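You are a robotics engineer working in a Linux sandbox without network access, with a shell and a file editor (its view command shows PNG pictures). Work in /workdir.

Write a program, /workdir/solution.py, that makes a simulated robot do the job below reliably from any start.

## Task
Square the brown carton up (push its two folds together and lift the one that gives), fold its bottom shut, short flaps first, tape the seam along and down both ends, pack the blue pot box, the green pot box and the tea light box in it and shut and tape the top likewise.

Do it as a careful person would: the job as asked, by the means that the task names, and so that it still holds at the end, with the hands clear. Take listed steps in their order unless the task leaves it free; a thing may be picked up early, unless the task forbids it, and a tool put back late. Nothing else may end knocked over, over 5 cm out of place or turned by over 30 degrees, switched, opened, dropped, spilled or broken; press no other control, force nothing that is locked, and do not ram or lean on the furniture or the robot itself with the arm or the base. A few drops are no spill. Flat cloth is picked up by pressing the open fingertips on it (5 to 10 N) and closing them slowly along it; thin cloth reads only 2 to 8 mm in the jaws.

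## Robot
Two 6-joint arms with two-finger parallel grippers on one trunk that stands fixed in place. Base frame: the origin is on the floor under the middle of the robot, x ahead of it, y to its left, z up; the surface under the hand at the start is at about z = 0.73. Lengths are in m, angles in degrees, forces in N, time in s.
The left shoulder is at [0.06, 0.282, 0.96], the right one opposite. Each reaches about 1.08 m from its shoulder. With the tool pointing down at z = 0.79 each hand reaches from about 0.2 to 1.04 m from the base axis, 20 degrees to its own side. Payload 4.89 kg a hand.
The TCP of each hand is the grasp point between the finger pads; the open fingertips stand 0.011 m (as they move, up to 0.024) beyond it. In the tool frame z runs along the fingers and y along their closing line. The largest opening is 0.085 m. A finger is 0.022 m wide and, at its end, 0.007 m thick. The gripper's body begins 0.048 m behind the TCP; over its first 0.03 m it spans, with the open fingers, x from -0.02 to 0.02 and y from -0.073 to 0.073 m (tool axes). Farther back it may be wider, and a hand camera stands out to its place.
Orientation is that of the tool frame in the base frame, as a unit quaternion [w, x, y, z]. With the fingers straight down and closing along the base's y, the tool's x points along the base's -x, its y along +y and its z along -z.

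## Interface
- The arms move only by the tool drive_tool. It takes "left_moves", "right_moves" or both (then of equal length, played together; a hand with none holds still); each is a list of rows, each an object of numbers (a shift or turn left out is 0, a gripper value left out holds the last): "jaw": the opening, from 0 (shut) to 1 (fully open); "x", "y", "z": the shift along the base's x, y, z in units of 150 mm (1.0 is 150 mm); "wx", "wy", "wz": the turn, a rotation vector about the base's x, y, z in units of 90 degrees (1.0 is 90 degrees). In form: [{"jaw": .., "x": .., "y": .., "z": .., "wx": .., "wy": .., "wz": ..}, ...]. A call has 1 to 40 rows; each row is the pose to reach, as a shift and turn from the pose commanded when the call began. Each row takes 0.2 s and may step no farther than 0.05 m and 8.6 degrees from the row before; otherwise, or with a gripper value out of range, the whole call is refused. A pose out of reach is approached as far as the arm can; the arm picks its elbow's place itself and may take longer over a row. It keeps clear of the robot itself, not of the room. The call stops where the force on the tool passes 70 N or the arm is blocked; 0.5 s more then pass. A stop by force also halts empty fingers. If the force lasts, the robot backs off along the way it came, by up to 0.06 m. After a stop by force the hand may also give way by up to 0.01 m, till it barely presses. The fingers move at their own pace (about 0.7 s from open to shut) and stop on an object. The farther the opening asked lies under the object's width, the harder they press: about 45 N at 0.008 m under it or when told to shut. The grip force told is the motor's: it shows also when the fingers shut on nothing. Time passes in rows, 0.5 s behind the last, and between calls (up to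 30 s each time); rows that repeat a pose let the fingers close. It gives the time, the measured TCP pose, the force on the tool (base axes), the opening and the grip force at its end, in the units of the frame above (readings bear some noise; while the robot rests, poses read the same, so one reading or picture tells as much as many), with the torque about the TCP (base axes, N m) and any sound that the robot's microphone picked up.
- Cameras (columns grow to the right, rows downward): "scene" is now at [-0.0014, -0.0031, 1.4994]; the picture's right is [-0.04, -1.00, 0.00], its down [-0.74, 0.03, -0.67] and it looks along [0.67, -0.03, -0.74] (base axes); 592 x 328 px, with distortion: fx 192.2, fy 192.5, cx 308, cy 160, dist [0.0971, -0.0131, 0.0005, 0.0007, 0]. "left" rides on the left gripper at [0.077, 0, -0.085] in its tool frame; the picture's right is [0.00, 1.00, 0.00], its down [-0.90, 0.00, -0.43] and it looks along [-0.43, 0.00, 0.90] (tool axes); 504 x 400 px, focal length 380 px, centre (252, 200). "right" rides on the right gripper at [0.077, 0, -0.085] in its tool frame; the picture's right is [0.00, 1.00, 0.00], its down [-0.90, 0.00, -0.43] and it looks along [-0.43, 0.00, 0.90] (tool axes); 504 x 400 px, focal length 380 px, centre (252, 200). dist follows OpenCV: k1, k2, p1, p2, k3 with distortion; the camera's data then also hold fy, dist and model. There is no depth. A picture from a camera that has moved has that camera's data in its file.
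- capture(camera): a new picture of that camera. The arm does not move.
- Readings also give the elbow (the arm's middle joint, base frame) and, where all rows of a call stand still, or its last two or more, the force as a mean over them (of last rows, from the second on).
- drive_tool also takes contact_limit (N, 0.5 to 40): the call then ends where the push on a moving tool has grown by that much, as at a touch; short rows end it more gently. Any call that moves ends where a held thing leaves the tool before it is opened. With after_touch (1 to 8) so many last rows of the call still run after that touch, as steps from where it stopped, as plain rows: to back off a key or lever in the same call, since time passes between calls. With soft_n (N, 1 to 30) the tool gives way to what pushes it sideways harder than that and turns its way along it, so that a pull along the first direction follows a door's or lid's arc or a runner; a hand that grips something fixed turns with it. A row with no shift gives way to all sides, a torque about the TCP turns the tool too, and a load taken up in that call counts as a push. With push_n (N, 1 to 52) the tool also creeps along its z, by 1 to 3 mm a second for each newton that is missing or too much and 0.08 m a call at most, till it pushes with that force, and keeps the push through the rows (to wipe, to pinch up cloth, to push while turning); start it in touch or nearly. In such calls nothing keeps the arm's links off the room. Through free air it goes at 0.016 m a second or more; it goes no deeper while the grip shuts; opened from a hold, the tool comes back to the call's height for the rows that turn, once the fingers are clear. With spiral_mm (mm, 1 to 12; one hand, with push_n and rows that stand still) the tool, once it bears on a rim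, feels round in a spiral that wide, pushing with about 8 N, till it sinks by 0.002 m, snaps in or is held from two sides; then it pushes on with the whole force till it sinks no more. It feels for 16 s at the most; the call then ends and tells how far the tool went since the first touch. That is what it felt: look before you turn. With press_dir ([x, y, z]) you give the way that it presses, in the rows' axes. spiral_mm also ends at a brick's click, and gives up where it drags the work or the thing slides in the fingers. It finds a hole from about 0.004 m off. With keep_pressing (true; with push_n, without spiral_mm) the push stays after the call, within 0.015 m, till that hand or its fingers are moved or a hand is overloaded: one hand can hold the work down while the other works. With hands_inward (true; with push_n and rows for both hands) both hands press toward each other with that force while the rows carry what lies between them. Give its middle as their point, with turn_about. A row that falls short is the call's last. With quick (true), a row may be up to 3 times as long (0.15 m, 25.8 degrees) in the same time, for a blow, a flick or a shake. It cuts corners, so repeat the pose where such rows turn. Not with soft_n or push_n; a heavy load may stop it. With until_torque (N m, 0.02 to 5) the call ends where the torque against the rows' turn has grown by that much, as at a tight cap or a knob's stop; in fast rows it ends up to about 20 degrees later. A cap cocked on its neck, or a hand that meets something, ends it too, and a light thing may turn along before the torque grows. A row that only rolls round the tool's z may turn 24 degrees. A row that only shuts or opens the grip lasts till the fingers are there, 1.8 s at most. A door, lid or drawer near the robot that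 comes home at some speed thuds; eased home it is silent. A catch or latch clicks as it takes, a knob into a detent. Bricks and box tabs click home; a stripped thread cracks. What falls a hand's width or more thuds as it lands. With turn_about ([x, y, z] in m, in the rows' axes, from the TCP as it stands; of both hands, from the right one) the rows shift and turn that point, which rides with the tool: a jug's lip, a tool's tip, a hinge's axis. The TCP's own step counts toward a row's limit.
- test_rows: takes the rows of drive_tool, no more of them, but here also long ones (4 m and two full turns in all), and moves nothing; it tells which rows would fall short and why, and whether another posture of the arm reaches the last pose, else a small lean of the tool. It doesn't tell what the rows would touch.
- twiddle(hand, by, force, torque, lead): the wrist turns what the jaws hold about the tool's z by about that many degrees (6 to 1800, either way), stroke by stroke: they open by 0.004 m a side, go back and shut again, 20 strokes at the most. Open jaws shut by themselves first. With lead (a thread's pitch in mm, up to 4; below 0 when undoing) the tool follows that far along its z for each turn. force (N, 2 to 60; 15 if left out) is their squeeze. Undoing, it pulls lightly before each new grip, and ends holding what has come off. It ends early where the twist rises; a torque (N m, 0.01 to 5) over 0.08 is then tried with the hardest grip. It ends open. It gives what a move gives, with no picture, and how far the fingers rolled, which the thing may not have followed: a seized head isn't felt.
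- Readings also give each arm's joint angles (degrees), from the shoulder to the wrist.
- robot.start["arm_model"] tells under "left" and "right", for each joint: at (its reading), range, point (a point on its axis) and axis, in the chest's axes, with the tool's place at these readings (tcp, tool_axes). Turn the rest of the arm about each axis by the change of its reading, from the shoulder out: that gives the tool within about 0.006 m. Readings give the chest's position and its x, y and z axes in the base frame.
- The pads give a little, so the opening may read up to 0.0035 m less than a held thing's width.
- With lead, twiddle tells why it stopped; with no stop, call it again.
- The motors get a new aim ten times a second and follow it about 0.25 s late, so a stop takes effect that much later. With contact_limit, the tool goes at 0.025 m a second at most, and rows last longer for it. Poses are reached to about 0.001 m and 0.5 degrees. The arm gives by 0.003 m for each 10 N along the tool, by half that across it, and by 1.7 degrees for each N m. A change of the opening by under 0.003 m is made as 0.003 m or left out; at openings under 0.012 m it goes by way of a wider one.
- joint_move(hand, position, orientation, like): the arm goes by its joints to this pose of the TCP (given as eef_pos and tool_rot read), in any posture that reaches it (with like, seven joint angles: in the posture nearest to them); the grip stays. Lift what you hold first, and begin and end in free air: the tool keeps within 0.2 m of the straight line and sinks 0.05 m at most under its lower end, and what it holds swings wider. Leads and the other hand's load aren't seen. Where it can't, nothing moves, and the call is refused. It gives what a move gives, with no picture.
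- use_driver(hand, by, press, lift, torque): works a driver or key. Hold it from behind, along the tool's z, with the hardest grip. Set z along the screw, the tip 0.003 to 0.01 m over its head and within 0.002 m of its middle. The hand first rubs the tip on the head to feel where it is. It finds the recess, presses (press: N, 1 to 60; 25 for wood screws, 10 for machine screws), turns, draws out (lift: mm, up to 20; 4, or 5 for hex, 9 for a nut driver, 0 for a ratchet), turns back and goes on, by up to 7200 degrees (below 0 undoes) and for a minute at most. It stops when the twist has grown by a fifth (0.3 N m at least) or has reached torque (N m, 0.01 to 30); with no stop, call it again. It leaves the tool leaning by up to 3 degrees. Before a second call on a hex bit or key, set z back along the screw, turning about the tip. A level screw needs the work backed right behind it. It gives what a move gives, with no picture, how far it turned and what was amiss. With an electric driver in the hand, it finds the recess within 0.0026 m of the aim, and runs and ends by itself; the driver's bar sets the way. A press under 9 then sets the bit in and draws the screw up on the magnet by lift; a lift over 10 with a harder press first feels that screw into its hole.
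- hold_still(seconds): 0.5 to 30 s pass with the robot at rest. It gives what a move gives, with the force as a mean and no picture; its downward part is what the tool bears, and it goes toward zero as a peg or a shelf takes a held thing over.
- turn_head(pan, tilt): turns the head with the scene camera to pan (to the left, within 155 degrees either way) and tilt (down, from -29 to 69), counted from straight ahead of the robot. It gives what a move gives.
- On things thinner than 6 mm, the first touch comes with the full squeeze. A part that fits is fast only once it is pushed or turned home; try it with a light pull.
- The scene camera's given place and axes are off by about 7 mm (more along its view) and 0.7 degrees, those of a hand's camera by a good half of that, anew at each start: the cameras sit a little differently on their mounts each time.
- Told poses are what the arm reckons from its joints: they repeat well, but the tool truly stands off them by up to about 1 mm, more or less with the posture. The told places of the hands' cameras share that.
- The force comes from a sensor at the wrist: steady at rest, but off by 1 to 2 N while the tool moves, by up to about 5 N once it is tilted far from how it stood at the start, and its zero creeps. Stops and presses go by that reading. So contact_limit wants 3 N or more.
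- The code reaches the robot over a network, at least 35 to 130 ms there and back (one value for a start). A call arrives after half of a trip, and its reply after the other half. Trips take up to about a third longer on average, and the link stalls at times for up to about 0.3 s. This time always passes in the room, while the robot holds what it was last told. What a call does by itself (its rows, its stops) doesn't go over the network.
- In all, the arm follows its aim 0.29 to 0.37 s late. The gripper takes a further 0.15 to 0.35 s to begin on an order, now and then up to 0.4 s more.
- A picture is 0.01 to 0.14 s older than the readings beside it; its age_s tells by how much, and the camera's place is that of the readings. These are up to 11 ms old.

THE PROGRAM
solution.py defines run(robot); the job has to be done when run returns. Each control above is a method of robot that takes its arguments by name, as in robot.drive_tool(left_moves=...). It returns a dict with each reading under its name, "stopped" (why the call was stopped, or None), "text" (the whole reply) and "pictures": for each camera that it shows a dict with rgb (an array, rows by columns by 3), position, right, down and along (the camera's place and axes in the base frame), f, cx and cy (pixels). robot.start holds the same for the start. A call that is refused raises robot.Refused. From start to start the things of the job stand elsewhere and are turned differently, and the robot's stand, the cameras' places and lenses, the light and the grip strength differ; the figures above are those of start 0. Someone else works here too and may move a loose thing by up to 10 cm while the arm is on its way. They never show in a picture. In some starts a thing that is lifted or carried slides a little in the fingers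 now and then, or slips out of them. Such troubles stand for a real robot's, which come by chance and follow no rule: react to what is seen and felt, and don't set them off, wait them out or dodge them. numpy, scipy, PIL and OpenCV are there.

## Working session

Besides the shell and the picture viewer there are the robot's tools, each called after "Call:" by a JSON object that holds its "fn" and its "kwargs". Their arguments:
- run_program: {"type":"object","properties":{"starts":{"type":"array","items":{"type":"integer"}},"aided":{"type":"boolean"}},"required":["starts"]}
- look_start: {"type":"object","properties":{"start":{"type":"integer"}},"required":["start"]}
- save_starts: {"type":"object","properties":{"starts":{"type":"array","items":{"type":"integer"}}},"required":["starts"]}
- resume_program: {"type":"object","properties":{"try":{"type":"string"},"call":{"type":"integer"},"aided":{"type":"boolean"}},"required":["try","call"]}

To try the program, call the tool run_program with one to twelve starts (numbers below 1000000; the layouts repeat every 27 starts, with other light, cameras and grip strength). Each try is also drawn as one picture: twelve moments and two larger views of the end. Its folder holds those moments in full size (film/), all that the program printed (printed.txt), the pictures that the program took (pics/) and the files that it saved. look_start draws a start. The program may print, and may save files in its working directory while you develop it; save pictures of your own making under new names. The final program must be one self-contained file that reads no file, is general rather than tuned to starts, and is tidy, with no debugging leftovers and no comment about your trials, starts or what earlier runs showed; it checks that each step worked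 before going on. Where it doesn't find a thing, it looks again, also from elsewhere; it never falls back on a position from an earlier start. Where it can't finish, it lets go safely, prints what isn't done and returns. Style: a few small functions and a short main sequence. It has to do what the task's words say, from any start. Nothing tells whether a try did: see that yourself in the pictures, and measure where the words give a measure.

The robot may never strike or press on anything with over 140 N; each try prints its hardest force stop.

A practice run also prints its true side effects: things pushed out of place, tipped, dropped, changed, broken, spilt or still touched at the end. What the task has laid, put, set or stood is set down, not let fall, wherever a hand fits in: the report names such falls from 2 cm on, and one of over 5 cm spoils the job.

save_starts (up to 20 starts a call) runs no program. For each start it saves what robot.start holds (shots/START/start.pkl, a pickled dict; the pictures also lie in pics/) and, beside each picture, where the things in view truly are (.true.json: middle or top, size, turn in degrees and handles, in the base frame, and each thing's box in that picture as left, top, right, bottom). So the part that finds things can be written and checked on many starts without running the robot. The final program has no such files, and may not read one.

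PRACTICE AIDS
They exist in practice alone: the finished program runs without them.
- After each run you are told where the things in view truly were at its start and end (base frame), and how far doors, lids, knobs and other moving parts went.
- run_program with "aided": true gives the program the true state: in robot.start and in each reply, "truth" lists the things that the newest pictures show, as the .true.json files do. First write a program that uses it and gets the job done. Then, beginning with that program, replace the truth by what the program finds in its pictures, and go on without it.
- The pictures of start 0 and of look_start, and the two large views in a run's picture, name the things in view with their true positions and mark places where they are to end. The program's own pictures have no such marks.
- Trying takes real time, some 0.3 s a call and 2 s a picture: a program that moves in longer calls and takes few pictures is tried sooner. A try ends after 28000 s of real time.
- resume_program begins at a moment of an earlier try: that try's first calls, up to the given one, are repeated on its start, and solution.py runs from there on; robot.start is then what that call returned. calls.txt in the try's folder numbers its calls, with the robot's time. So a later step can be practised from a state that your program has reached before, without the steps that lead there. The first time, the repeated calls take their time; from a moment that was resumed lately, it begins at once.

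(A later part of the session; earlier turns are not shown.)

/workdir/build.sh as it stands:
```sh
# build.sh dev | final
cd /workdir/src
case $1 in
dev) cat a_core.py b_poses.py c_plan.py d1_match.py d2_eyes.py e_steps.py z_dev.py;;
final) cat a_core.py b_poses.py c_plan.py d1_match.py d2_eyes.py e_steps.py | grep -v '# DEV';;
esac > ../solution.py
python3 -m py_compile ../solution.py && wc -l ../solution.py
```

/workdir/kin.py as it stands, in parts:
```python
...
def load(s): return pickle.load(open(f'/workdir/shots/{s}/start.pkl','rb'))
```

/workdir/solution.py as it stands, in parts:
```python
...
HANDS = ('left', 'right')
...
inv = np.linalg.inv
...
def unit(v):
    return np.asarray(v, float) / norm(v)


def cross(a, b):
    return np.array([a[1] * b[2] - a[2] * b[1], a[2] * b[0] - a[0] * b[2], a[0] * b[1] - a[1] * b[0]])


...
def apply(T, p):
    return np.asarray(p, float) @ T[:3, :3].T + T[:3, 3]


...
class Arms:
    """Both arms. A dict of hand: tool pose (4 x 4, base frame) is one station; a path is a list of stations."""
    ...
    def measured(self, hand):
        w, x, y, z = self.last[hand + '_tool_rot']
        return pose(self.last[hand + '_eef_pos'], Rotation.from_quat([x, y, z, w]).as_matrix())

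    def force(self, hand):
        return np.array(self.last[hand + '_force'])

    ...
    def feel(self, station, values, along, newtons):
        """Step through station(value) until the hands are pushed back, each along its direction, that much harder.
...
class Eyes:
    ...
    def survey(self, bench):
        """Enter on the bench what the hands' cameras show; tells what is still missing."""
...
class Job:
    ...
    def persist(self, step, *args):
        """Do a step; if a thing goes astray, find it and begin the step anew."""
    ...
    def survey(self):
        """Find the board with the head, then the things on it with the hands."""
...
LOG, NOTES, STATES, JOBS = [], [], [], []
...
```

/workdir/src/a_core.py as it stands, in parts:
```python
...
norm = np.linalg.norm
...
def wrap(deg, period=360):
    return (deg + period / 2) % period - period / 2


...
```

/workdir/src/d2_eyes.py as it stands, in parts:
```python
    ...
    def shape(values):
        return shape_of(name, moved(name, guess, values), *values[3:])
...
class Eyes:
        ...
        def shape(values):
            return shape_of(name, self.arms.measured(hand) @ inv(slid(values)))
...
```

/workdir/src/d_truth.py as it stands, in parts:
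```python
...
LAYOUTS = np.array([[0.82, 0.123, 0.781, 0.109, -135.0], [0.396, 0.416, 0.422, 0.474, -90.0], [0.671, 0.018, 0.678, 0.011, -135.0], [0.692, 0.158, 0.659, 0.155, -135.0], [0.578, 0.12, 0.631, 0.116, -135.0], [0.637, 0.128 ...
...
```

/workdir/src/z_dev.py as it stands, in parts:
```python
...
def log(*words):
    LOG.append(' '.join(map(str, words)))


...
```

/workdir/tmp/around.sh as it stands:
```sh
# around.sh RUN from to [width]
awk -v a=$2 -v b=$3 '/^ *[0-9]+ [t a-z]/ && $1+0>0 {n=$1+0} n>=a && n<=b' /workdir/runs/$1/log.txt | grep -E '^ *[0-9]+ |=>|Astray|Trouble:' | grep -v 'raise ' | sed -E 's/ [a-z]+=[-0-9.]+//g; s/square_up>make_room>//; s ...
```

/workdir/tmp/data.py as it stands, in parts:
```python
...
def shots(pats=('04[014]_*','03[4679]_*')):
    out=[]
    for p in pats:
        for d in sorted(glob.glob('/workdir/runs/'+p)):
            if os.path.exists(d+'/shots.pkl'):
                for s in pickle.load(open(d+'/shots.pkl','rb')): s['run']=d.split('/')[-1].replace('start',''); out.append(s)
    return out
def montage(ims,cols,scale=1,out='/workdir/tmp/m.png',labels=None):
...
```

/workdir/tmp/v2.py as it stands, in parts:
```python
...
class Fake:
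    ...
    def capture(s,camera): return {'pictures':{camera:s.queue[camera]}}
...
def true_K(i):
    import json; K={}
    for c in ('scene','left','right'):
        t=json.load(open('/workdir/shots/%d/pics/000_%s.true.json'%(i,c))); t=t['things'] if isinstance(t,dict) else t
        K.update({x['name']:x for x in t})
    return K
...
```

```bash
cd /workdir
bash tmp/around.sh 048_start127 84 101 175 | awk 'NR<=9 || NR>=17'; echo; bash tmp/around.sh 048_start133 4 46 175 | grep -E '=>|Astray|^ *(3[0-4]|45) '
```

```text
 84 t192 square_up x18 L p[0.591 0.166 1.014] F[-1.7  0.5 -2. ] w0.0000 g34 R p[0.549 0.009 1.014] F[-0.1  0.2 -2.4] w0.0000 g35  heard: thud, thud
 85 square_up left  
 86 square_up right  
 87 square_up scene  
 88 t195 square_up>feel x11 L p[0.59  0.166 0.889] F[-1.9  0.  -2. ] w0.0000 g34 R p[0.549 0.008 0.89 ] F[ 0.4  0.  -1.4] w0.0000 g34  
 89 t196 square_up>feel x3 L p[0.59  0.166 0.886] F[-1.7  1.1 -2. ] w0.0000 g34 R p[0.549 0.008 0.887] F[ 0.1 -0.3 -1.7] w0.0000 g34  
 90 t198 square_up>feel x3 L p[0.591 0.166 0.883] F[-1.7  0.2 -2.1] w0.0000 g34 R p[0.549 0.008 0.884] F[ 0.   0.  -1.4] w0.0000 g35  
 91 t199 square_up>feel x3 L p[0.59  0.166 0.88 ] F[-1.7  0.4 -1.7] w0.0000 g34 R p[0.549 0.008 0.88 ] F[ 0.2  0.1 -1.9] w0.0000 g34  
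 92 t200 square_up>feel x3 L p[0.59  0.166 0.877] F[-1.9  0.1 -2. ] w0.0000 g34 R p[0.549 0.008 0.877] F[-0.1 -0.3 -1.5] w0.0000 g34  
<run_path>.Trouble: nothing was felt where something should be
100 t215 let_go x14 L p[0.59  0.166 0.764] F[-1.9  0.4 -1.9] w0.0000 g34 R p[0.55  0.008 0.764] F[ 0.3 -0.1 -1.7] w0.0000 g35 STOP stopped in row 8 (left hand): the force on t
101 t217 let_go x4 L p[0.615 0.174 0.809] F[-2.   0.7 -2.1] w0.0000 g34  

   => missing [] {'board': 0.46, 'leaflet': 0.48, 'tape gun': 0.7, 'tea light box': 0.71, 'green pot box': 0.63, 'blue pot box': 0.61, 'flat carton': 0.28}
   => flat carton sup 0.38 moved [0.3 0.2 0.0 mm -0.1 deg] error [1.2 0.0 0.0 mm -0.1 deg]  []
   => flat carton sup 0.35 moved [0.8 -59.8 0.0 mm -2.3 deg] error [1.8 -59.7 0.0 mm -2.4 deg]  []
<run_path>.Astray: the flat carton is not where it should be
   => flat carton sup 0.36 moved [0.5 -0.8 0.0 mm -0.2 deg] error [1.7 -0.8 0.0 mm -0.3 deg]  []
   => flat carton sup 0.36 moved [-0.2 0.1 0.0 mm -0.0 deg] error [1.5 -0.6 0.0 mm -0.4 deg]  []
   => flat carton sup 0.35 moved [-0.2 -58.2 0.0 mm -2.8 deg] error [1.0 -58.8 0.0 mm -3.2 deg]  []
<run_path>.Astray: the flat carton is not where it should be
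   => flat carton sup 0.36 moved [0.2 0.2 0.0 mm 0.1 deg] error [1.7 -0.4 0.0 mm -0.3 deg]  []
   => flat carton sup 0.36 moved [0.1 -0.3 0.0 mm -0.0 deg] error [1.8 -0.7 0.0 mm -0.4 deg]  []
   => flat carton sup 0.30 moved [-4.6 2.1 0.0 mm 1.5 deg] error [-2.8 1.4 0.0 mm 1.2 deg]  []
 30 t75 square_up>feel x3 L p[0.582 0.281 0.763] F[0.3 0.4 0.7] w0.0000 g19 R p[ 0.81  -0.03   0.766] F[-0.7 -1.   0.6] w0.0000 g26  
 31 t77 square_up>feel x3 L p[0.588 0.272 0.763] F[0.2 1.  0.7] w0.0000 g19 R p[ 0.804 -0.022  0.766] F[-0.5 -0.5  0.5] w0.0000 g26  
 32 t78 square_up>feel x3 L p[0.589 0.271 0.763] F[-2.2  3.3  1.4] w0.0000 g24 R p[ 0.804 -0.021  0.766] F[ 1.9 -4.5  0.6] w0.0000 g23  
 33 t79 square_up>feel x3 L p[0.59  0.271 0.763] F[-6.8  9.6  1.9] w0.0000 g23 R p[ 0.804 -0.022  0.767] F[  7.3 -11.    0.7] w0.0000 g23  
 34 t80 square_up>feel x3 L p[0.591 0.271 0.763] F[-13.   16.7   3.5] w0.0000 g23 R p[ 0.804 -0.022  0.766] F[ 11.3 -16.6   0.3] w0.0000 g23  
 45 t103 square_up>feel x3 L p[0.664 0.17  0.94 ] F[-7.2  9.7  1.9] w0.0000 g19 R p[0.752 0.05  0.886] F[  6.4 -11.1  -2.7] w0.0000 g25  
```

View /workdir/runs/048_start133/film.png

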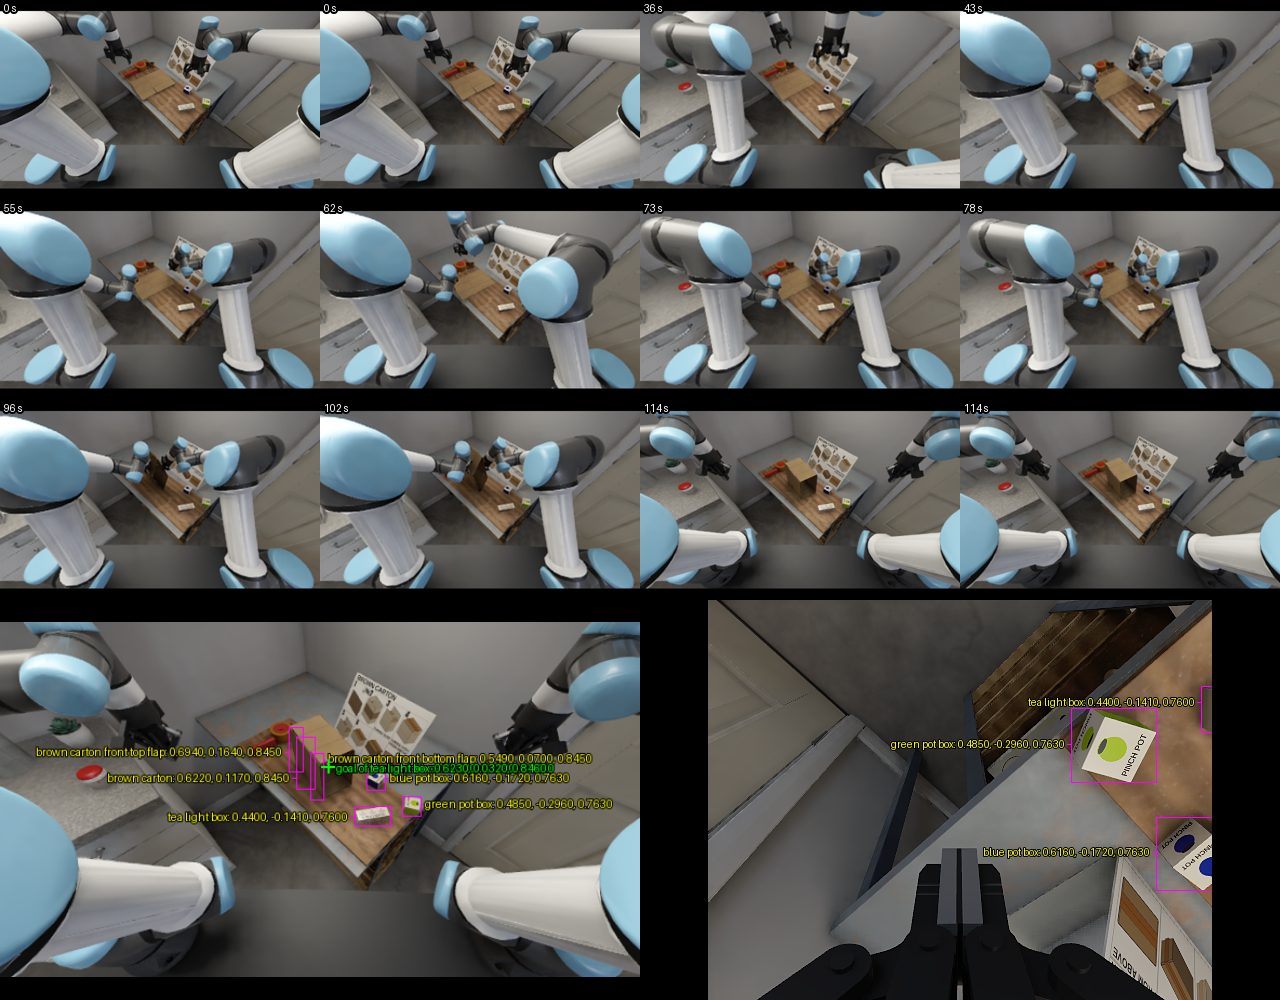

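```bash
cd /workdir; export OMP_NUM_THREADS=1 OPENBLAS_NUM_THREADS=1; bash tmp/around.sh 048_start133 35 45 150 | sed 's/w0.0000 g[0-9]*//g; s/square_up//' ; echo; bash tmp/around.sh 048_start127 72 84 150 | sed 's/w0.0000 g[0-9]*//g; s/square_up//'; python3 - <<'EOF'
exec(open('/workdir/tmp/v2.py').read())
print([int(wrap(true_K(i).get('brown carton inside',{'yaw':0})['yaw']-LAYOUTS[i][4])) for i in range(27)])
S=shots(['048_start127']); L=[s for s in S if s['n'] in (85,86,87)]+S[-1:]
S=shots(['048_start133']); M=[s for s in S if s['n'] in (9,10)]
montage([s['pic']['rgb'] for s in L+M],3,0.75,labels=[s['run']+' %d '%s['n']+s['camera'] for s in L+M])
EOF
```

```text
 35 t82 >feel x3 L p[0.591 0.27  0.763] F[-17.4  23.1   4.2]  R p[ 0.803 -0.022  0.767] F[ 15.7 -22.7  -0.1]   
 36 t90  x40 L p[0.627 0.219 0.916] F[-0.8  1.1 -0.3]  R p[0.777 0.015 0.872] F[ 0.4 -1.2 -0.6]   
 37 t93  x12 L p[0.653 0.184 0.936] F[-0.9  1.2  1. ]  R p[0.759 0.039 0.884] F[ 0.1 -2.4  1. ]   
 38 t95 >feel x3 L p[0.657 0.179 0.939] F[-0.8  1.2  0.9]  R p[0.757 0.042 0.886] F[-0.2 -1.7 -0.9]   
 39 t96 >feel x3 L p[0.658 0.178 0.939] F[-0.8  1.   0.9]  R p[0.756 0.043 0.886] F[ 0.1 -2.1 -0.5]   
 40 t97 >feel x3 L p[0.658 0.177 0.94 ] F[-3.6  4.4  1.8]  R p[0.756 0.043 0.885] F[ 2.6 -6.6  0.2]   
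 41 t98 >feel x3 L p[0.66  0.175 0.939] F[-0.8  1.7  1.2]  R p[0.754 0.046 0.886] F[ 0.3 -2.4  0.3]   
 42 t100 >feel x3 L p[0.662 0.173 0.939] F[0.2 1.1 0.1]  R p[0.753 0.048 0.886] F[-0.6 -1.2  0.1]   
 43 t101 >feel x3 L p[0.663 0.172 0.939] F[-1.3  2.7  0.5]  R p[0.751 0.049 0.886] F[ 0.5 -2.6  0.5]   
 44 t102 >feel x3 L p[0.663 0.171 0.939] F[-4.2  6.1  1.6]  R p[0.752 0.049 0.886] F[ 3.4 -6.5 -1.1]   
 45 t103 >feel x3 L p[0.664 0.17  0.94 ] F[-7.2  9.7  1.9]  R p[0.752 0.05  0.886] F[  6.4 -11.1  -2.7]   
<run_path>.Trouble: nothing was felt where something should be

 72 t162 >feel x3 L p[0.709 0.281 0.765] F[ 2.   3.1 -0.7]  R p[ 0.51  -0.022  0.765] F[-2.3 -2.9  1.4]   
 73 t164 >feel x3 L p[0.709 0.28  0.765] F[ 6.6 11.   0.1]  R p[ 0.51  -0.021  0.765] F[ -7.6 -10.5   3.6]   
 74 t165 >feel x3 L p[0.709 0.28  0.765] F[11.  16.6 -0.7]  R p[ 0.51  -0.021  0.765] F[-11.3 -16.8   6.3]   
 75 t167 >feel x3 L p[0.708 0.281 0.766] F[15.8 24.6 -0.9]  R p[ 0.511 -0.021  0.765] F[-17.9 -23.8   7.8]   
 76 t175  x40 L p[0.674 0.227 0.916] F[ 1.   3.1 -1. ]  R p[0.534 0.014 0.871] F[-1.5 -1.7  0.1]   
 77 t179  x12 L p[0.65  0.192 0.94 ] F[1.  6.  5.7]  R p[0.55  0.04  0.883] F[-1.1 -1.3  1. ]   
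 78 t180 >feel x3 L p[0.646 0.186 0.943] F[0.9 5.1 3.3]  R p[0.551 0.043 0.886] F[-1.7 -1.7  0.5]   
 79 t181 >feel x3 L p[0.645 0.185 0.943] F[0.8 4.7 3.3]  R p[0.553 0.044 0.886] F[-1.1 -1.1  0.7]   
 80 t183 >feel x3 L p[0.644 0.183 0.942] F[3.2 6.2 1.2]  R p[0.553 0.044 0.886] F[-5.2 -5.3  1.1]   
 81 t184 >feel x3 L p[0.644 0.183 0.943] F[ 5.4 10.1  2.6]  R p[0.554 0.045 0.883] F[-6.9 -8.7  1.2]   
 82 t186 >feel x3 L p[0.644 0.183 0.944] F[ 7.9 13.5  3.7]  R p[0.555 0.045 0.883] F[ -9.  -13.7   1.2]   
 83 t187 >feel x3 L p[0.643 0.182 0.945] F[ 9.  16.3  6.7]  R p[0.555 0.046 0.881] F[-11.5 -17.6   1.3]   
 84 t192  x18 L p[0.591 0.166 1.014] F[-1.7  0.5 -2. ]  R p[0.549 0.009 1.014] F[-0.1  0.2 -2.4]   heard: thud, thud
[-2, 4, 0, 4, 4, -27, 0, -20, 0, 0, 0, 4, 0, 0, 24, 0, 0, 7, 0, 9, 0, 0, 0, 0, 0, 80, -11]
```

View /workdir/tmp/m.png

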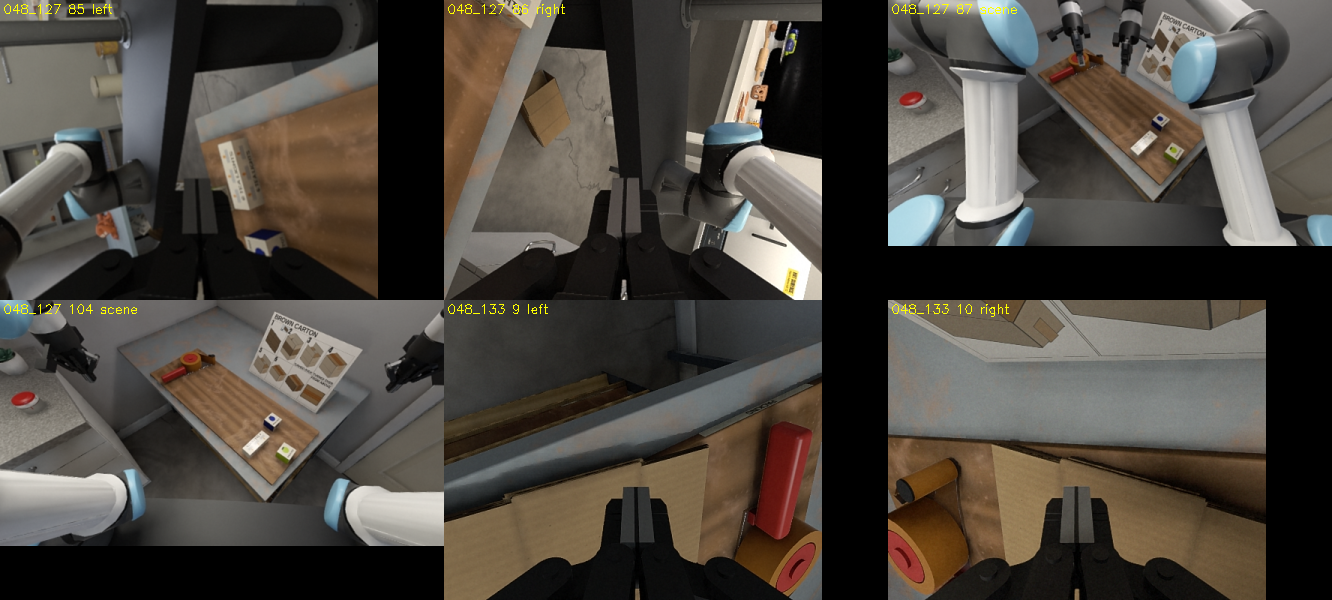

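```bash
cd /workdir; cat > tmp/wide.py <<'EOF'
import re,sys,glob,numpy as np
def rows(d):
    out=[]
    for l in open(d+'/log.txt'):
        m=re.match(r' *(\d+) t\d+ (square_up\S*) x(\d+) L p\[(.*?)\] F\[(.*?)\] w\S+ g(\d+) R p\[(.*?)\] F\[(.*?)\]',l)
        if m: out.append((int(m[1]),m[2],int(m[3]),*[np.array(m[i].split(),float) for i in (4,5,7,8)],int(m[6])))
    return out
for p in sys.argv[1:]:
  for d in sorted(glob.glob('/workdir/runs/'+p)):
    R=rows(d); k=[i for i,r in enumerate(R) if r[1]=='square_up' and r[2]>=35]
    if not k: continue
    k=k[-1]; j=k-1
    while R[j-1][1].endswith('feel'): j-=1
    b=R[j]; x=b[3]-b[5]; x[2]=0; x/=np.linalg.norm(x)
    def f(r): return '%.0f(%.0f,%.0f)'%(((r[4]-b[4])@x-(r[6]-b[6])@x)/2,(r[4]-b[4])[2],(r[6]-b[6])[2])
    e=k+2
    while e<len(R) and R[e][1].endswith('feel'): e+=1
    print(d.split('start')[1],f(R[k]),f(R[k+1]),'|',' '.join(f(r).split('(')[0] for r in R[k+2:e-1]),f(R[e-1]),'|',f(R[e]) if e<len(R) else '',end='  ##  ' if len(sys.argv)>9 else '\n')
EOF
python3 tmp/wide.py '04[578]_*'
```

```text
81 2(-0,-2) 3(5,-0) | 2 3 8 13 17(5,-0) | 15(-2,-6)
82 2(-1,-2) 3(5,-1) | 2 3 5 11 16(5,1) | 15(-6,-2)
83 2(-1,-2) 3(4,-0) | 2 2 6 11 16(4,2) | 12(0,2)
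86 2(-1,-1) 3(4,-1) | 2 2 4 11 16(4,2) | 10(1,-1)
89 2(-1,-1) 3(5,-0) | 3 3 7 13 18(6,0) | 17(-6,-2)
91 2(-1,-1) 3(3,-0) | 2 3 6 12 19(4,1) | 15(-0,-3)
92 2(-1,-1) 3(4,-0) | 3 3 7 12 18(5,1) | 16(0,-1)
98 2(-1,-2) 3(6,-1) | 2 3 7 13 17(4,1) | 16(-3,-1)
110 2(-2,-1) 3(4,-0) | 2 3 6 12 16(3,3) | 16(-3,0)
111 2(-2,-1) 4(5,0) | 3 2 5 10 16(4,1) | 16(-3,-2)
112 2(-0,-2) 4(6,-1) | 3 3 5 11 17(5,-1) | 15(-2,3)
114 2(-1,-2) 3(4,-1) | 3 3 3 8 14 18(4,2) | 15(-4,4)
115 2(-1,-2) 3(5,-0) | 3 3 5 11 17(4,1) | 13(0,-1)
120 2(0,-2) 2(5,-1) | 2 3 6 12 15 19(7,-1) | 14(2,-3)
121 2(-1,0) 3(5,1) | 2 3 7 13 17(4,1) | 13(2,1)
122 1(-1,-2) 3(4,-1) | 2 2 6 10 16(4,1) | 15(1,-2)
123 1(-1,-1) 3(5,-0) | 3 3 6 12 16(4,1) | 12(0,-5)
124 1(-1,-2) 2(3,1) | 2 3 6 13 19(4,3) | 13(-7,0)
125 2(-1,-2) 3(4,-1) | 2 3 7 12 19(4,1) | 13(-1,-2)
115 2(-1,-1) 3(4,0) | 2 2 7 12 17(4,0) | 12(0,0)
117 2(-1,-2) 3(4,-0) | 3 3 9 14 19(5,1) | 16(0,0)
126 2(-0,-2) 3(4,-0) | 2 3 6 12 18(5,-0) | 14(-1,-4)
127 2(-3,-1) 3(4,-0) | 3 2 6 11 15 19(5,-0) | -1(-4,-4)
128 2(-1,-2) 3(4,-0) | 2 3 7 14 19(4,2) | 14(0,-2)
129 2(0,-2) 3(5,0) | 2 3 7 12 17(6,3) | 12(4,-3)
130 2(-2,-2) 4(3,0) | 2 2 8 14 19(3,3) | 17(1,-4)
131 1(-1,-1) 3(5,0) | 2 2 5 10 15(5,0) | 17(-1,2)
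132 2(-1,-2) 3(5,-0) | 2 3 8 14 18(5,-1) | 14(-2,-1)
133 1(-1,-1) 1(0,0) | 1 1 6 2 0 2 7 12(1,-3) | 
134 2(-1,-2) 3(4,-0) | 3 3 6 13 17(5,-1) | 11(2,3)
```

```bash
cd /workdir; for d in runs/04[578]_*; do echo -n "${d##*start}:"; grep -m1 'square_up>locate>find' $d/log.txt | grep -o -E ' (lw|rw)=[-0-9.]+' | head -1 | tr -d '\n'; echo -n '  '; done; echo; tail -1 runs/048_start133/log.txt; grep -E '^ *4[6-9] ' runs/048_start133/log.txt | cut -c1-200; ls runs/048_start133/film runs/048_start127/film | tr '\n' ' '
```

```text
81: lw=98.2  82: lw=97.8  83: lw=98.2  86: lw=98.0  89: lw=97.9  91: lw=98.3  92: lw=98.1  98: lw=98.2  110: lw=97.7  111: lw=98.0  112: lw=98.3  114: rw=98.3  115: lw=98.2  117:  120: lw=98.4  121: lw=98.1  122: lw=98.0  123: lw=97.8  124: lw=98.1  125: lw=98.2  115: lw=98.1  117: lw=98.3  126: lw=98.2  127:  128: lw=98.2  129: rw=98.2  130: lw=97.9  131: lw=98.4  132: lw=97.5  133:  134: lw=98.3  
 49  scene  fbf=0.0 ftf=0.0
 46 t106 let_go x4 L p[0.65  0.168 0.994] F[-3.2 14.5 -2.2] w0.0000 g19  
 47 t109 let_go x4 R p[0.74  0.04  0.941] F[-0.2 -1.1  0.2] w0.0000 g26  
 48 t114 let_go>rest>travel x18 L p[0.45 0.45 1.05] F[ 0.8 -0.4  0.3] w0.0000 g19 R p[ 0.45  -0.45   1.051] F[-0.4 -0.2  0.4] w0.0000 g26  
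 49  scene  fbf=0.0 ftf=0.0
runs/048_start127/film: 00_0s.png 01_6s.png 02_49s.png 03_62s.png 04_85s.png 05_100s.png 06_120s.png 07_137s.png 08_162s.png 09_186s.png 10_215s.png 11_225s.png  runs/048_start133/film: 00_0s.png 01_0s.png 02_36s.png 03_43s.png 04_55s.png 05_62s.png 06_73s.png 07_78s.png 08_96s.png 09_102s.png 10_114s.png 11_114s.png 
```

```bash
cd /workdir; python3 - <<'EOF'
import cv2,numpy as np
ims=[cv2.imread('runs/048_start133/film/'+f) for f in ('08_96s.png','09_102s.png','11_114s.png')]+[cv2.imread('runs/048_start127/film/09_186s.png')]
print(ims[0].shape)
h,w=ims[0].shape[:2]
cv2.imwrite('tmp/m.png',np.hstack([cv2.resize(i[int(h*.15):int(h*.65),int(w*.37):int(w*.63)],None,fx=330/(w*.26),fy=330/(w*.26),interpolation=cv2.INTER_CUBIC) for i in ims]))
EOF
grep -E '^ *(36|37|38|45|46|47) ' runs/048_start133/calls.txt | cut -c1-200
```

```text
(400, 640, 3)
36 90.2 s drive_tool
37 93.4 s drive_tool
38 94.6 s drive_tool
45 103.3 s drive_tool
46 106.2 s drive_tool
47 109.2 s drive_tool
```

View /workdir/tmp/m.png

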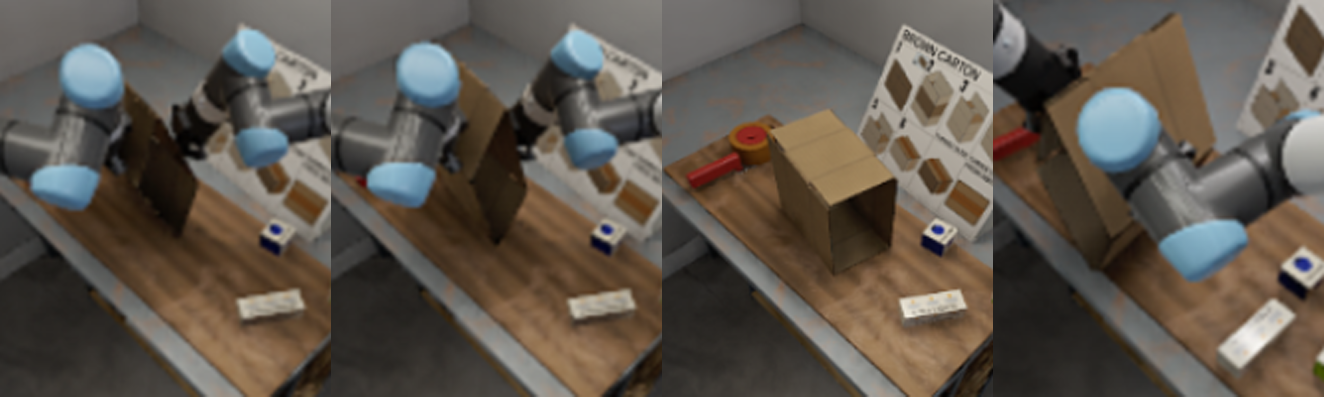

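```bash
cd /workdir
cat > tmp/x_open.py <<'EOF'


PROBES = []
def probe(job, label):
    K = {}
    for c in ('left', 'right', 'scene'):
        job.robot.capture(camera=c)
        K.update(job.robot.shots.pop()['truth'])
    PROBES.append((label, K, {h: job.arms.measured(h) for h in HANDS}, {h: job.arms.force(h) for h in HANDS}))
    pickle.dump(PROBES, open('probes.pkl', 'wb'))

plain_glide, plain_feel = Arms.glide, Arms.feel
def glide(arms, path, *a, **k):
    names = [f.name for f in traceback.extract_stack()]
    if names[-2] in ('square_up', 'open_wide', 'stand_up') and len(path) >= 12:
        cuts = [0, 12, 24, 36, 44, len(path)] if len(path) > 40 else [0, 1, len(path) // 2, len(path)]
        for i, j in zip(cuts, cuts[1:]):
            if i == 0: probe(JOBS[0], 'n%d:0' % len(path))
            plain_glide(arms, path[i:j], *a, **k)
            probe(JOBS[0], 'n%d:%d' % (len(path), j))
    else:
        plain_glide(arms, path, *a, **k)
Arms.glide = glide

def plain_run(robot):
    job = Job(robot)
    try:
        job.survey()
        job.persist(job.square_up)
    except Trouble as e:
        print(e)
        probe(job, 'trouble')
EOF
cat > tmp/contacts.py <<'EOF'
exec(open('/workdir/tmp/v2.py').read())
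import glob
for d in sorted(glob.glob('/workdir/runs/'+sys.argv[1])):
    print(d.split('/')[-1]); F0=None
    for label,K,T,F in pickle.load(open(d+'/probes.pkl','rb')):
        c=lambda n: np.array(K[n]['centre']) if n in K else None
        def wall(n,flap):
            w=c('brown carton'+n); a,b=c('brown carton %s top flap'%flap),c('brown carton %s bottom flap'%flap)
            return w if w is not None else (a+b)/2 if a is not None and b is not None else None
        W=[wall('','front'),wall(' back wall','back'),wall(' left wall','left'),wall(' right wall','right')]
        ax=[c('brown carton %s bottom flap'%f)-w if c('brown carton %s bottom flap'%f) is not None else w-c('brown carton %s top flap'%f) for f,w in zip(('front','back','left','right'),W) if w is not None and any(c('brown carton %s %s flap'%(f,e)) is not None for e in ('top','bottom'))]
        if sum(w is None for w in W)>1 or not ax: print('  ',label,'?',[w is not None for w in W]); continue
        f,b,l,r=W
        if f is None: f=l+r-b
        if b is None: b=l+r-f
        if l is None: l=f+b-r
        if r is None: r=f+b-l
        C=(f+b+l+r)/4; ax=unit(np.mean(ax,axis=0)); u,v=(l-r)/2,(f-b)/2
        corners=[C+s*u+t*v for s in(1,-1) for t in (1,-1)]
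        ang=next((t['now'] for n,t in K.items() if n.endswith(('left wall','right wall'))),None)
        out='   %-7s a%5s'%(label,ang)
        for h in HANDS:
            Ti=inv(T[h]); best_=min(corners,key=lambda p:norm(np.cross(p-T[h][:3,3],ax)))
            p,a=apply(Ti,best_),Ti[:3,:3]@ax; q=p-a*p[1]/a[1]; a=a*np.sign(a[1])
            out+='  %s x%5.1f depth%5.1f along%4.0f skew%4.0f tilt%4.0f'%(h[0].upper(),-1000*(q[0]+0.011),1000*(0.024-q[2]),1000*(q-p)@a,np.degrees(np.arcsin(a[0])),np.degrees(np.arcsin(a[2])))
        x=T['left'][:3,3]-T['right'][:3,3]; F0=F0 or F
        print(out,' low %.1f'%(1000*(min(p[2] for p in corners)-0.742)),'F %.0f'%((F['left']-F['right'])@unit(x)/2))
EOF
bash build.sh dev >/dev/null; cat tmp/x_open.py >> solution.py; python3 -c "import solution"
```

```text
(no output)
```

Call:
{"fn": "run_program", "kwargs": {"starts": [133,127,126], "aided": true}}

```text
start 133: the program ran to its end; ended at 105 s after 90 calls; force stops 0; side effects: none; picture: runs/049_start133/film.png
truly, at the start (base frame, m): brown carton middle [0.665, 0.193, 0.744], turned -55.0 degrees; blue pot box middle [0.616, -0.172, 0.763], turned -37.0 degrees; brown carton inside top [0.628, 0.167, 0.815], turned -55.0 degrees; green pot box middle [0.485, -0.296, 0.763], turned 164.0 degrees; tea light box middle [0.44, -0.141, 0.76], turned -78.0 degrees; brown carton left wall middle [0.648, 0.217, 0.75], turned to 2.0 degrees (shut 90.0, open 0.0); brown carton left top flap middle [0.715, 0.264, 0.75], turned to 0.0 degrees (shut 90.0, open 0.0); brown carton left bottom flap middle [0.58, 0.17, 0.75], turned to 0.0 degrees (shut 90.0, open 0.0); brown carton front top flap middle [0.736, 0.242, 0.744], turned to 0.0 degrees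 (shut 90.0, open 0.0); brown carton front bottom flap middle [0.594, 0.143, 0.744], turned to 0.0 degrees (shut 90.0, open 0.0); brown carton back bottom flap middle [0.674, 0.028, 0.753], turned to 0.0 degrees (shut 90.0, open 0.0); brown carton right bottom flap middle [0.694, 0.006, 0.746], turned to -0.0 degrees (shut 90.0, open 0.0); carton leaflet middle [0.851, -0.187, 0.863], turned -140.0 degrees; packing board middle [0.667, 0.074, 0.736], turned -135.0 degrees; brown carton back wall middle [0.745, 0.078, 0.753], turned to 178.0 degrees (shut 90.0, open 0.0); brown carton back top flap middle [0.815, 0.127, 0.753], turned to 0.0 degrees (shut 90.0, open 0.0)
truly, at the end (base frame, m): brown carton middle [0.515, 0.107, 0.863], turned -134.0 degrees; blue pot box middle [0.616, -0.172, 0.763], turned -37.0 degrees; brown carton inside top [0.566, 0.057, 0.908], turned -134.0 degrees; green pot box middle [0.485, -0.296, 0.763], turned 164.0 degrees; tea light box middle [0.44, -0.141, 0.76], turned -78.0 degrees; brown carton right wall middle [0.502, -0.008, 0.863], turned to 98.4 degrees (shut 90.0, open 0.0); brown carton back wall middle [0.631, 0.022, 0.863], turned to 81.6 degrees (shut 90.0, open 0.0); brown carton right bottom flap middle [0.502, -0.008, 0.946], turned to -0.0 degrees (shut 90.0, open 0.0); brown carton back bottom flap middle [0.631, 0.022, 0.95], turned to 0.0 degrees (shut 90.0, open 0.0); brown carton right top flap middle [0.502, -0.008, 0.781], turned to -0.0 degrees (shut 90.0, open 0.0); brown carton back top flap middle [0.631, 0.022, 0.777], turned to 0.0 degrees (shut 90.0, open 0.0); brown carton front bottom flap middle [0.515, 0.107, 0.95], turned to 0.0 degrees (shut 90.0, open 0.0); brown carton left bottom flap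 middle [0.644, 0.137, 0.946], turned to 0.0 degrees (shut 90.0, open 0.0); packing board middle [0.667, 0.074, 0.736], turned -135.0 degrees; brown carton front top flap middle [0.515, 0.107, 0.777], turned to 0.2 degrees (shut 90.0, open 0.0); brown carton left wall middle [0.644, 0.137, 0.863], turned to 98.4 degrees (shut 90.0, open 0.0)
truly, parts that move: brown carton left wall turns from 90 (shut) to 0 (open) degrees: 2 at the start, 2 to 135 on the way, 98.4 at the end; brown carton left top flap turns from 90 (shut) to 0 (open) degrees: 0 at the start, 0 to 0 on the way, 0 at the end; brown carton left bottom flap turns from 90 (shut) to 0 (open) degrees: 0 at the start, 0 to 0 on the way, 0 at the end; brown carton front top flap turns from 90 (shut) to 0 (open) degrees: 0 at the start, 0 to 1.6 on the way, 0.2 at the end; brown carton front bottom flap turns from 90 (shut) to 0 (open) degrees: 0 at the start, 0 to 0 on the way, 0 at the end; brown carton back bottom flap turns from 90 (shut) to 0 (open) degrees: 0 at the start, 0 to 0 on the way, 0 at the end; brown carton right bottom flap turns from 90 (shut) to 0 (open) degrees: -0 at the start, -0 to -0 on the way, -0 at the end; brown carton back wall turns from 90 (shut) to 0 (open) degrees: 178 at the start, 45 to 178 on the way, 81.6 at the end

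start 127: the program ran to its end; ended at 209 s after 135 calls; force stops 0; side effects: none; picture: runs/049_start127/film.png
truly, at the start (base frame, m): brown carton middle [0.66, 0.179, 0.744], turned -124.0 degrees; blue pot box middle [0.55, -0.119, 0.763], turned 21.0 degrees; brown carton inside top [0.623, 0.204, 0.815], turned -124.0 degrees; green pot box middle [0.358, -0.199, 0.763], turned -37.0 degrees; tea light box middle [0.388, -0.046, 0.76], turned 23.0 degrees; brown carton left bottom flap middle [0.609, 0.25, 0.75], turned to 0.0 degrees (shut 90.0, open 0.0); brown carton front bottom flap middle [0.589, 0.228, 0.744], turned to 0.0 degrees (shut 90.0, open 0.0); brown carton left wall middle [0.677, 0.204, 0.75], turned to 2.0 degrees (shut 90.0, open 0.0); brown carton back bottom flap middle [0.51, 0.112, 0.753], turned to 0.0 degrees (shut 90.0, open 0.0); brown carton right bottom flap middle [0.496, 0.085, 0.746], turned to -0.0 degrees (shut 90.0, open 0.0); brown carton right top flap middle [0.632, -0.008, 0.746], turned to -0.0 degrees (shut 90.0, open 0.0); brown carton back wall middle [0.581, 0.064, 0.753], turned to 178.0 degrees (shut 90.0, open 0.0); brown carton back top flap middle [0.652, 0.015, 0.753], turned to 0.0 degrees (shut 90.0, open 0.0); brown carton right wall middle [0.564, 0.039, 0.746], turned to 2.0 degrees (shut 90.0, open 0.0); brown carton left top flap middle [0.745, 0.157, 0.75], turned to 0.0 degrees (shut 90.0, open 0.0); brown carton front top flap middle [0.731, 0.13, 0.744], turned to 0.0 degrees (shut 90.0, open 0.0)
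truly, at the end (base frame, m): brown carton middle [0.503, 0.128, 0.863], turned -132.0 degrees; blue pot box middle [0.505, -0.161, 0.763], turned -43.0 degrees; brown carton inside top [0.556, 0.079, 0.908], turned -132.0 degrees; green pot box middle [0.358, -0.199, 0.763], turned -37.0 degrees; tea light box middle [0.392, -0.084, 0.76], turned 137.0 degrees; brown carton right wall middle [0.494, 0.012, 0.863], turned to 98.2 degrees (shut 90.0, open 0.0); brown carton back wall middle [0.621, 0.047, 0.863], turned to 81.8 degrees (shut 90.0, open 0.0); brown carton right bottom flap middle [0.493, 0.012, 0.946], turned to -0.0 degrees (shut 90.0, open 0.0); brown carton back bottom flap middle [0.621, 0.047, 0.95], turned to 0.0 degrees (shut 90.0, open 0.0); brown carton right top flap middle [0.493, 0.012, 0.781], turned to -0.0 degrees (shut 90.0, open 0.0); brown carton back top flap middle [0.621, 0.047, 0.777], turned to 0.0 degrees (shut 90.0, open 0.0); brown carton front bottom flap middle [0.503, 0.128, 0.95], turned to 0.0 degrees (shut 90.0, open 0.0); packing board middle [0.644, 0.055, 0.736], turned -133.0 degrees; brown carton left bottom flap middle [0.63, 0.163, 0.946], turned to 0.0 degrees (shut 90.0, open 0.0); brown carton front top flap middle [0.503, 0.127, 0.777], turned to 0.5 degrees (shut 90.0, open 0.0); brown carton left wall middle [0.63, 0.163, 0.863], turned to 98.2 degrees (shut 90.0, open 0.0)
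truly, parts that move: brown carton left bottom flap turns from 90 (shut) to 0 (open) degrees: 0 at the start, 0 to 0 on the way, 0 at the end; brown carton front bottom flap turns from 90 (shut) to 0 (open) degrees: 0 at the start, 0 to 0 on the way, 0 at the end; brown carton left wall turns from 90 (shut) to 0 (open) degrees: 2 at the start, 2 to 135 on the way, 98.2 at the end; brown carton back bottom flap turns from 90 (shut) to 0 (open) degrees: 0 at the start, 0 to 0 on the way, 0 at the end; brown carton right bottom flap turns from 90 (shut) to 0 (open) degrees: -0 at the start, -0 to -0 on the way, -0 at the end; brown carton right top flap turns from 90 (shut) to 0 (open) degrees: -0 at the start, -0 to -0 on the way, -0 at the end; brown carton back wall turns from 90 (shut) to 0 (open) degrees: 178 at the start, 45 to 178 on the way, 81.8 at the end; brown carton back top flap turns from 90 (shut) to 0 (open) degrees: 0 at the start, 0 to 0 on the way, 0 at the end

start 126: the program ran to its end; ended at 108 s after 90 calls; force stops 0; side effects: none; picture: runs/049_start126/film.png
truly, at the start (base frame, m): brown carton middle [0.667, 0.184, 0.744], turned -135.0 degrees; blue pot box middle [0.436, -0.062, 0.763], turned 141.0 degrees; brown carton inside top [0.636, 0.216, 0.815], turned -135.0 degrees; green pot box middle [0.415, -0.212, 0.763], turned -34.0 degrees; tea light box middle [0.323, -0.022, 0.76], turned -26.0 degrees; carton leaflet middle [0.827, -0.212, 0.863], turned -132.0 degrees; red tape gun middle [0.839, 0.343, 0.771], turned -50.0 degrees; brown carton left bottom flap middle [0.631, 0.264, 0.75], turned to 0.0 degrees (shut 90.0, open 0.0); brown carton left wall middle [0.689, 0.206, 0.75], turned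 to 2.0 degrees (shut 90.0, open 0.0); brown carton front bottom flap middle [0.606, 0.246, 0.744], turned to 0.0 degrees (shut 90.0, open 0.0); brown carton back top flap middle [0.629, 0.025, 0.753], turned to 0.0 degrees (shut 90.0, open 0.0); brown carton left top flap middle [0.747, 0.147, 0.75], turned to 0.0 degrees (shut 90.0, open 0.0); brown carton front top flap middle [0.728, 0.123, 0.744], turned to 0.0 degrees (shut 90.0, open 0.0); packing board middle [0.625, 0.128, 0.736], turned -135.0 degrees; brown carton back wall middle [0.568, 0.086, 0.753], turned to 178.0 degrees (shut 90.0, open 0.0); brown carton back bottom flap middle [0.507, 0.147, 0.753], turned to 0.0 degrees (shut 90.0, open 0.0)
truly, at the end (base frame, m): brown carton middle [0.484, 0.148, 0.863], turned -135.0 degrees; blue pot box middle [0.436, -0.062, 0.763], turned 141.0 degrees; brown carton inside top [0.535, 0.097, 0.908], turned -135.0 degrees; green pot box middle [0.416, -0.212, 0.763], turned -34.0 degrees; tea light box middle [0.323, -0.022, 0.76], turned -26.0 degrees; brown carton right wall middle [0.47, 0.033, 0.863], turned to 98.3 degrees (shut 90.0, open 0.0); brown carton back wall middle [0.599, 0.062, 0.863], turned to 81.7 degrees (shut 90.0, open 0.0); brown carton right bottom flap middle [0.469, 0.033, 0.946], turned to 0.0 degrees (shut 90.0, open 0.0); brown carton back bottom flap middle [0.599, 0.062, 0.95], turned to 0.0 degrees (shut 90.0, open 0.0); brown carton right top flap middle [0.469, 0.033, 0.781], turned to -0.0 degrees (shut 90.0, open 0.0); brown carton back top flap middle [0.599, 0.062, 0.777], turned to 0.0 degrees (shut 90.0, open 0.0); brown carton front bottom flap middle [0.484, 0.148, 0.95], turned to 0.0 degrees (shut 90.0, open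 0.0); brown carton left bottom flap middle [0.614, 0.177, 0.946], turned to 0.0 degrees (shut 90.0, open 0.0); brown carton front top flap middle [0.484, 0.148, 0.777], turned to 0.2 degrees (shut 90.0, open 0.0); packing board middle [0.625, 0.128, 0.736], turned -135.0 degrees; brown carton left wall middle [0.614, 0.177, 0.863], turned to 98.3 degrees (shut 90.0, open 0.0)
truly, parts that move: brown carton left bottom flap turns from 90 (shut) to 0 (open) degrees: 0 at the start, 0 to 0 on the way, 0 at the end; brown carton left wall turns from 90 (shut) to 0 (open) degrees: 2 at the start, 2 to 135 on the way, 98.3 at the end; brown carton front bottom flap turns from 90 (shut) to 0 (open) degrees: 0 at the start, 0 to 0 on the way, 0 at the end; brown carton back top flap turns from 90 (shut) to 0 (open) degrees: 0 at the start, 0 to 0 on the way, 0 at the end; brown carton left top flap turns from 90 (shut) to 0 (open) degrees: 0 at the start, 0 to 0 on the way, 0 at the end; brown carton front top flap turns from 90 (shut) to 0 (open) degrees: 0 at the start, 0 to 1 on the way, 0.2 at the end; brown carton back wall turns from 90 (shut) to 0 (open) degrees: 178 at the start, 45 to 178 on the way, 81.7 at the end; brown carton back bottom flap turns from 90 (shut) to 0 (open) degrees: 0 at the start, 0 to 0 on the way, 0 at the end
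```

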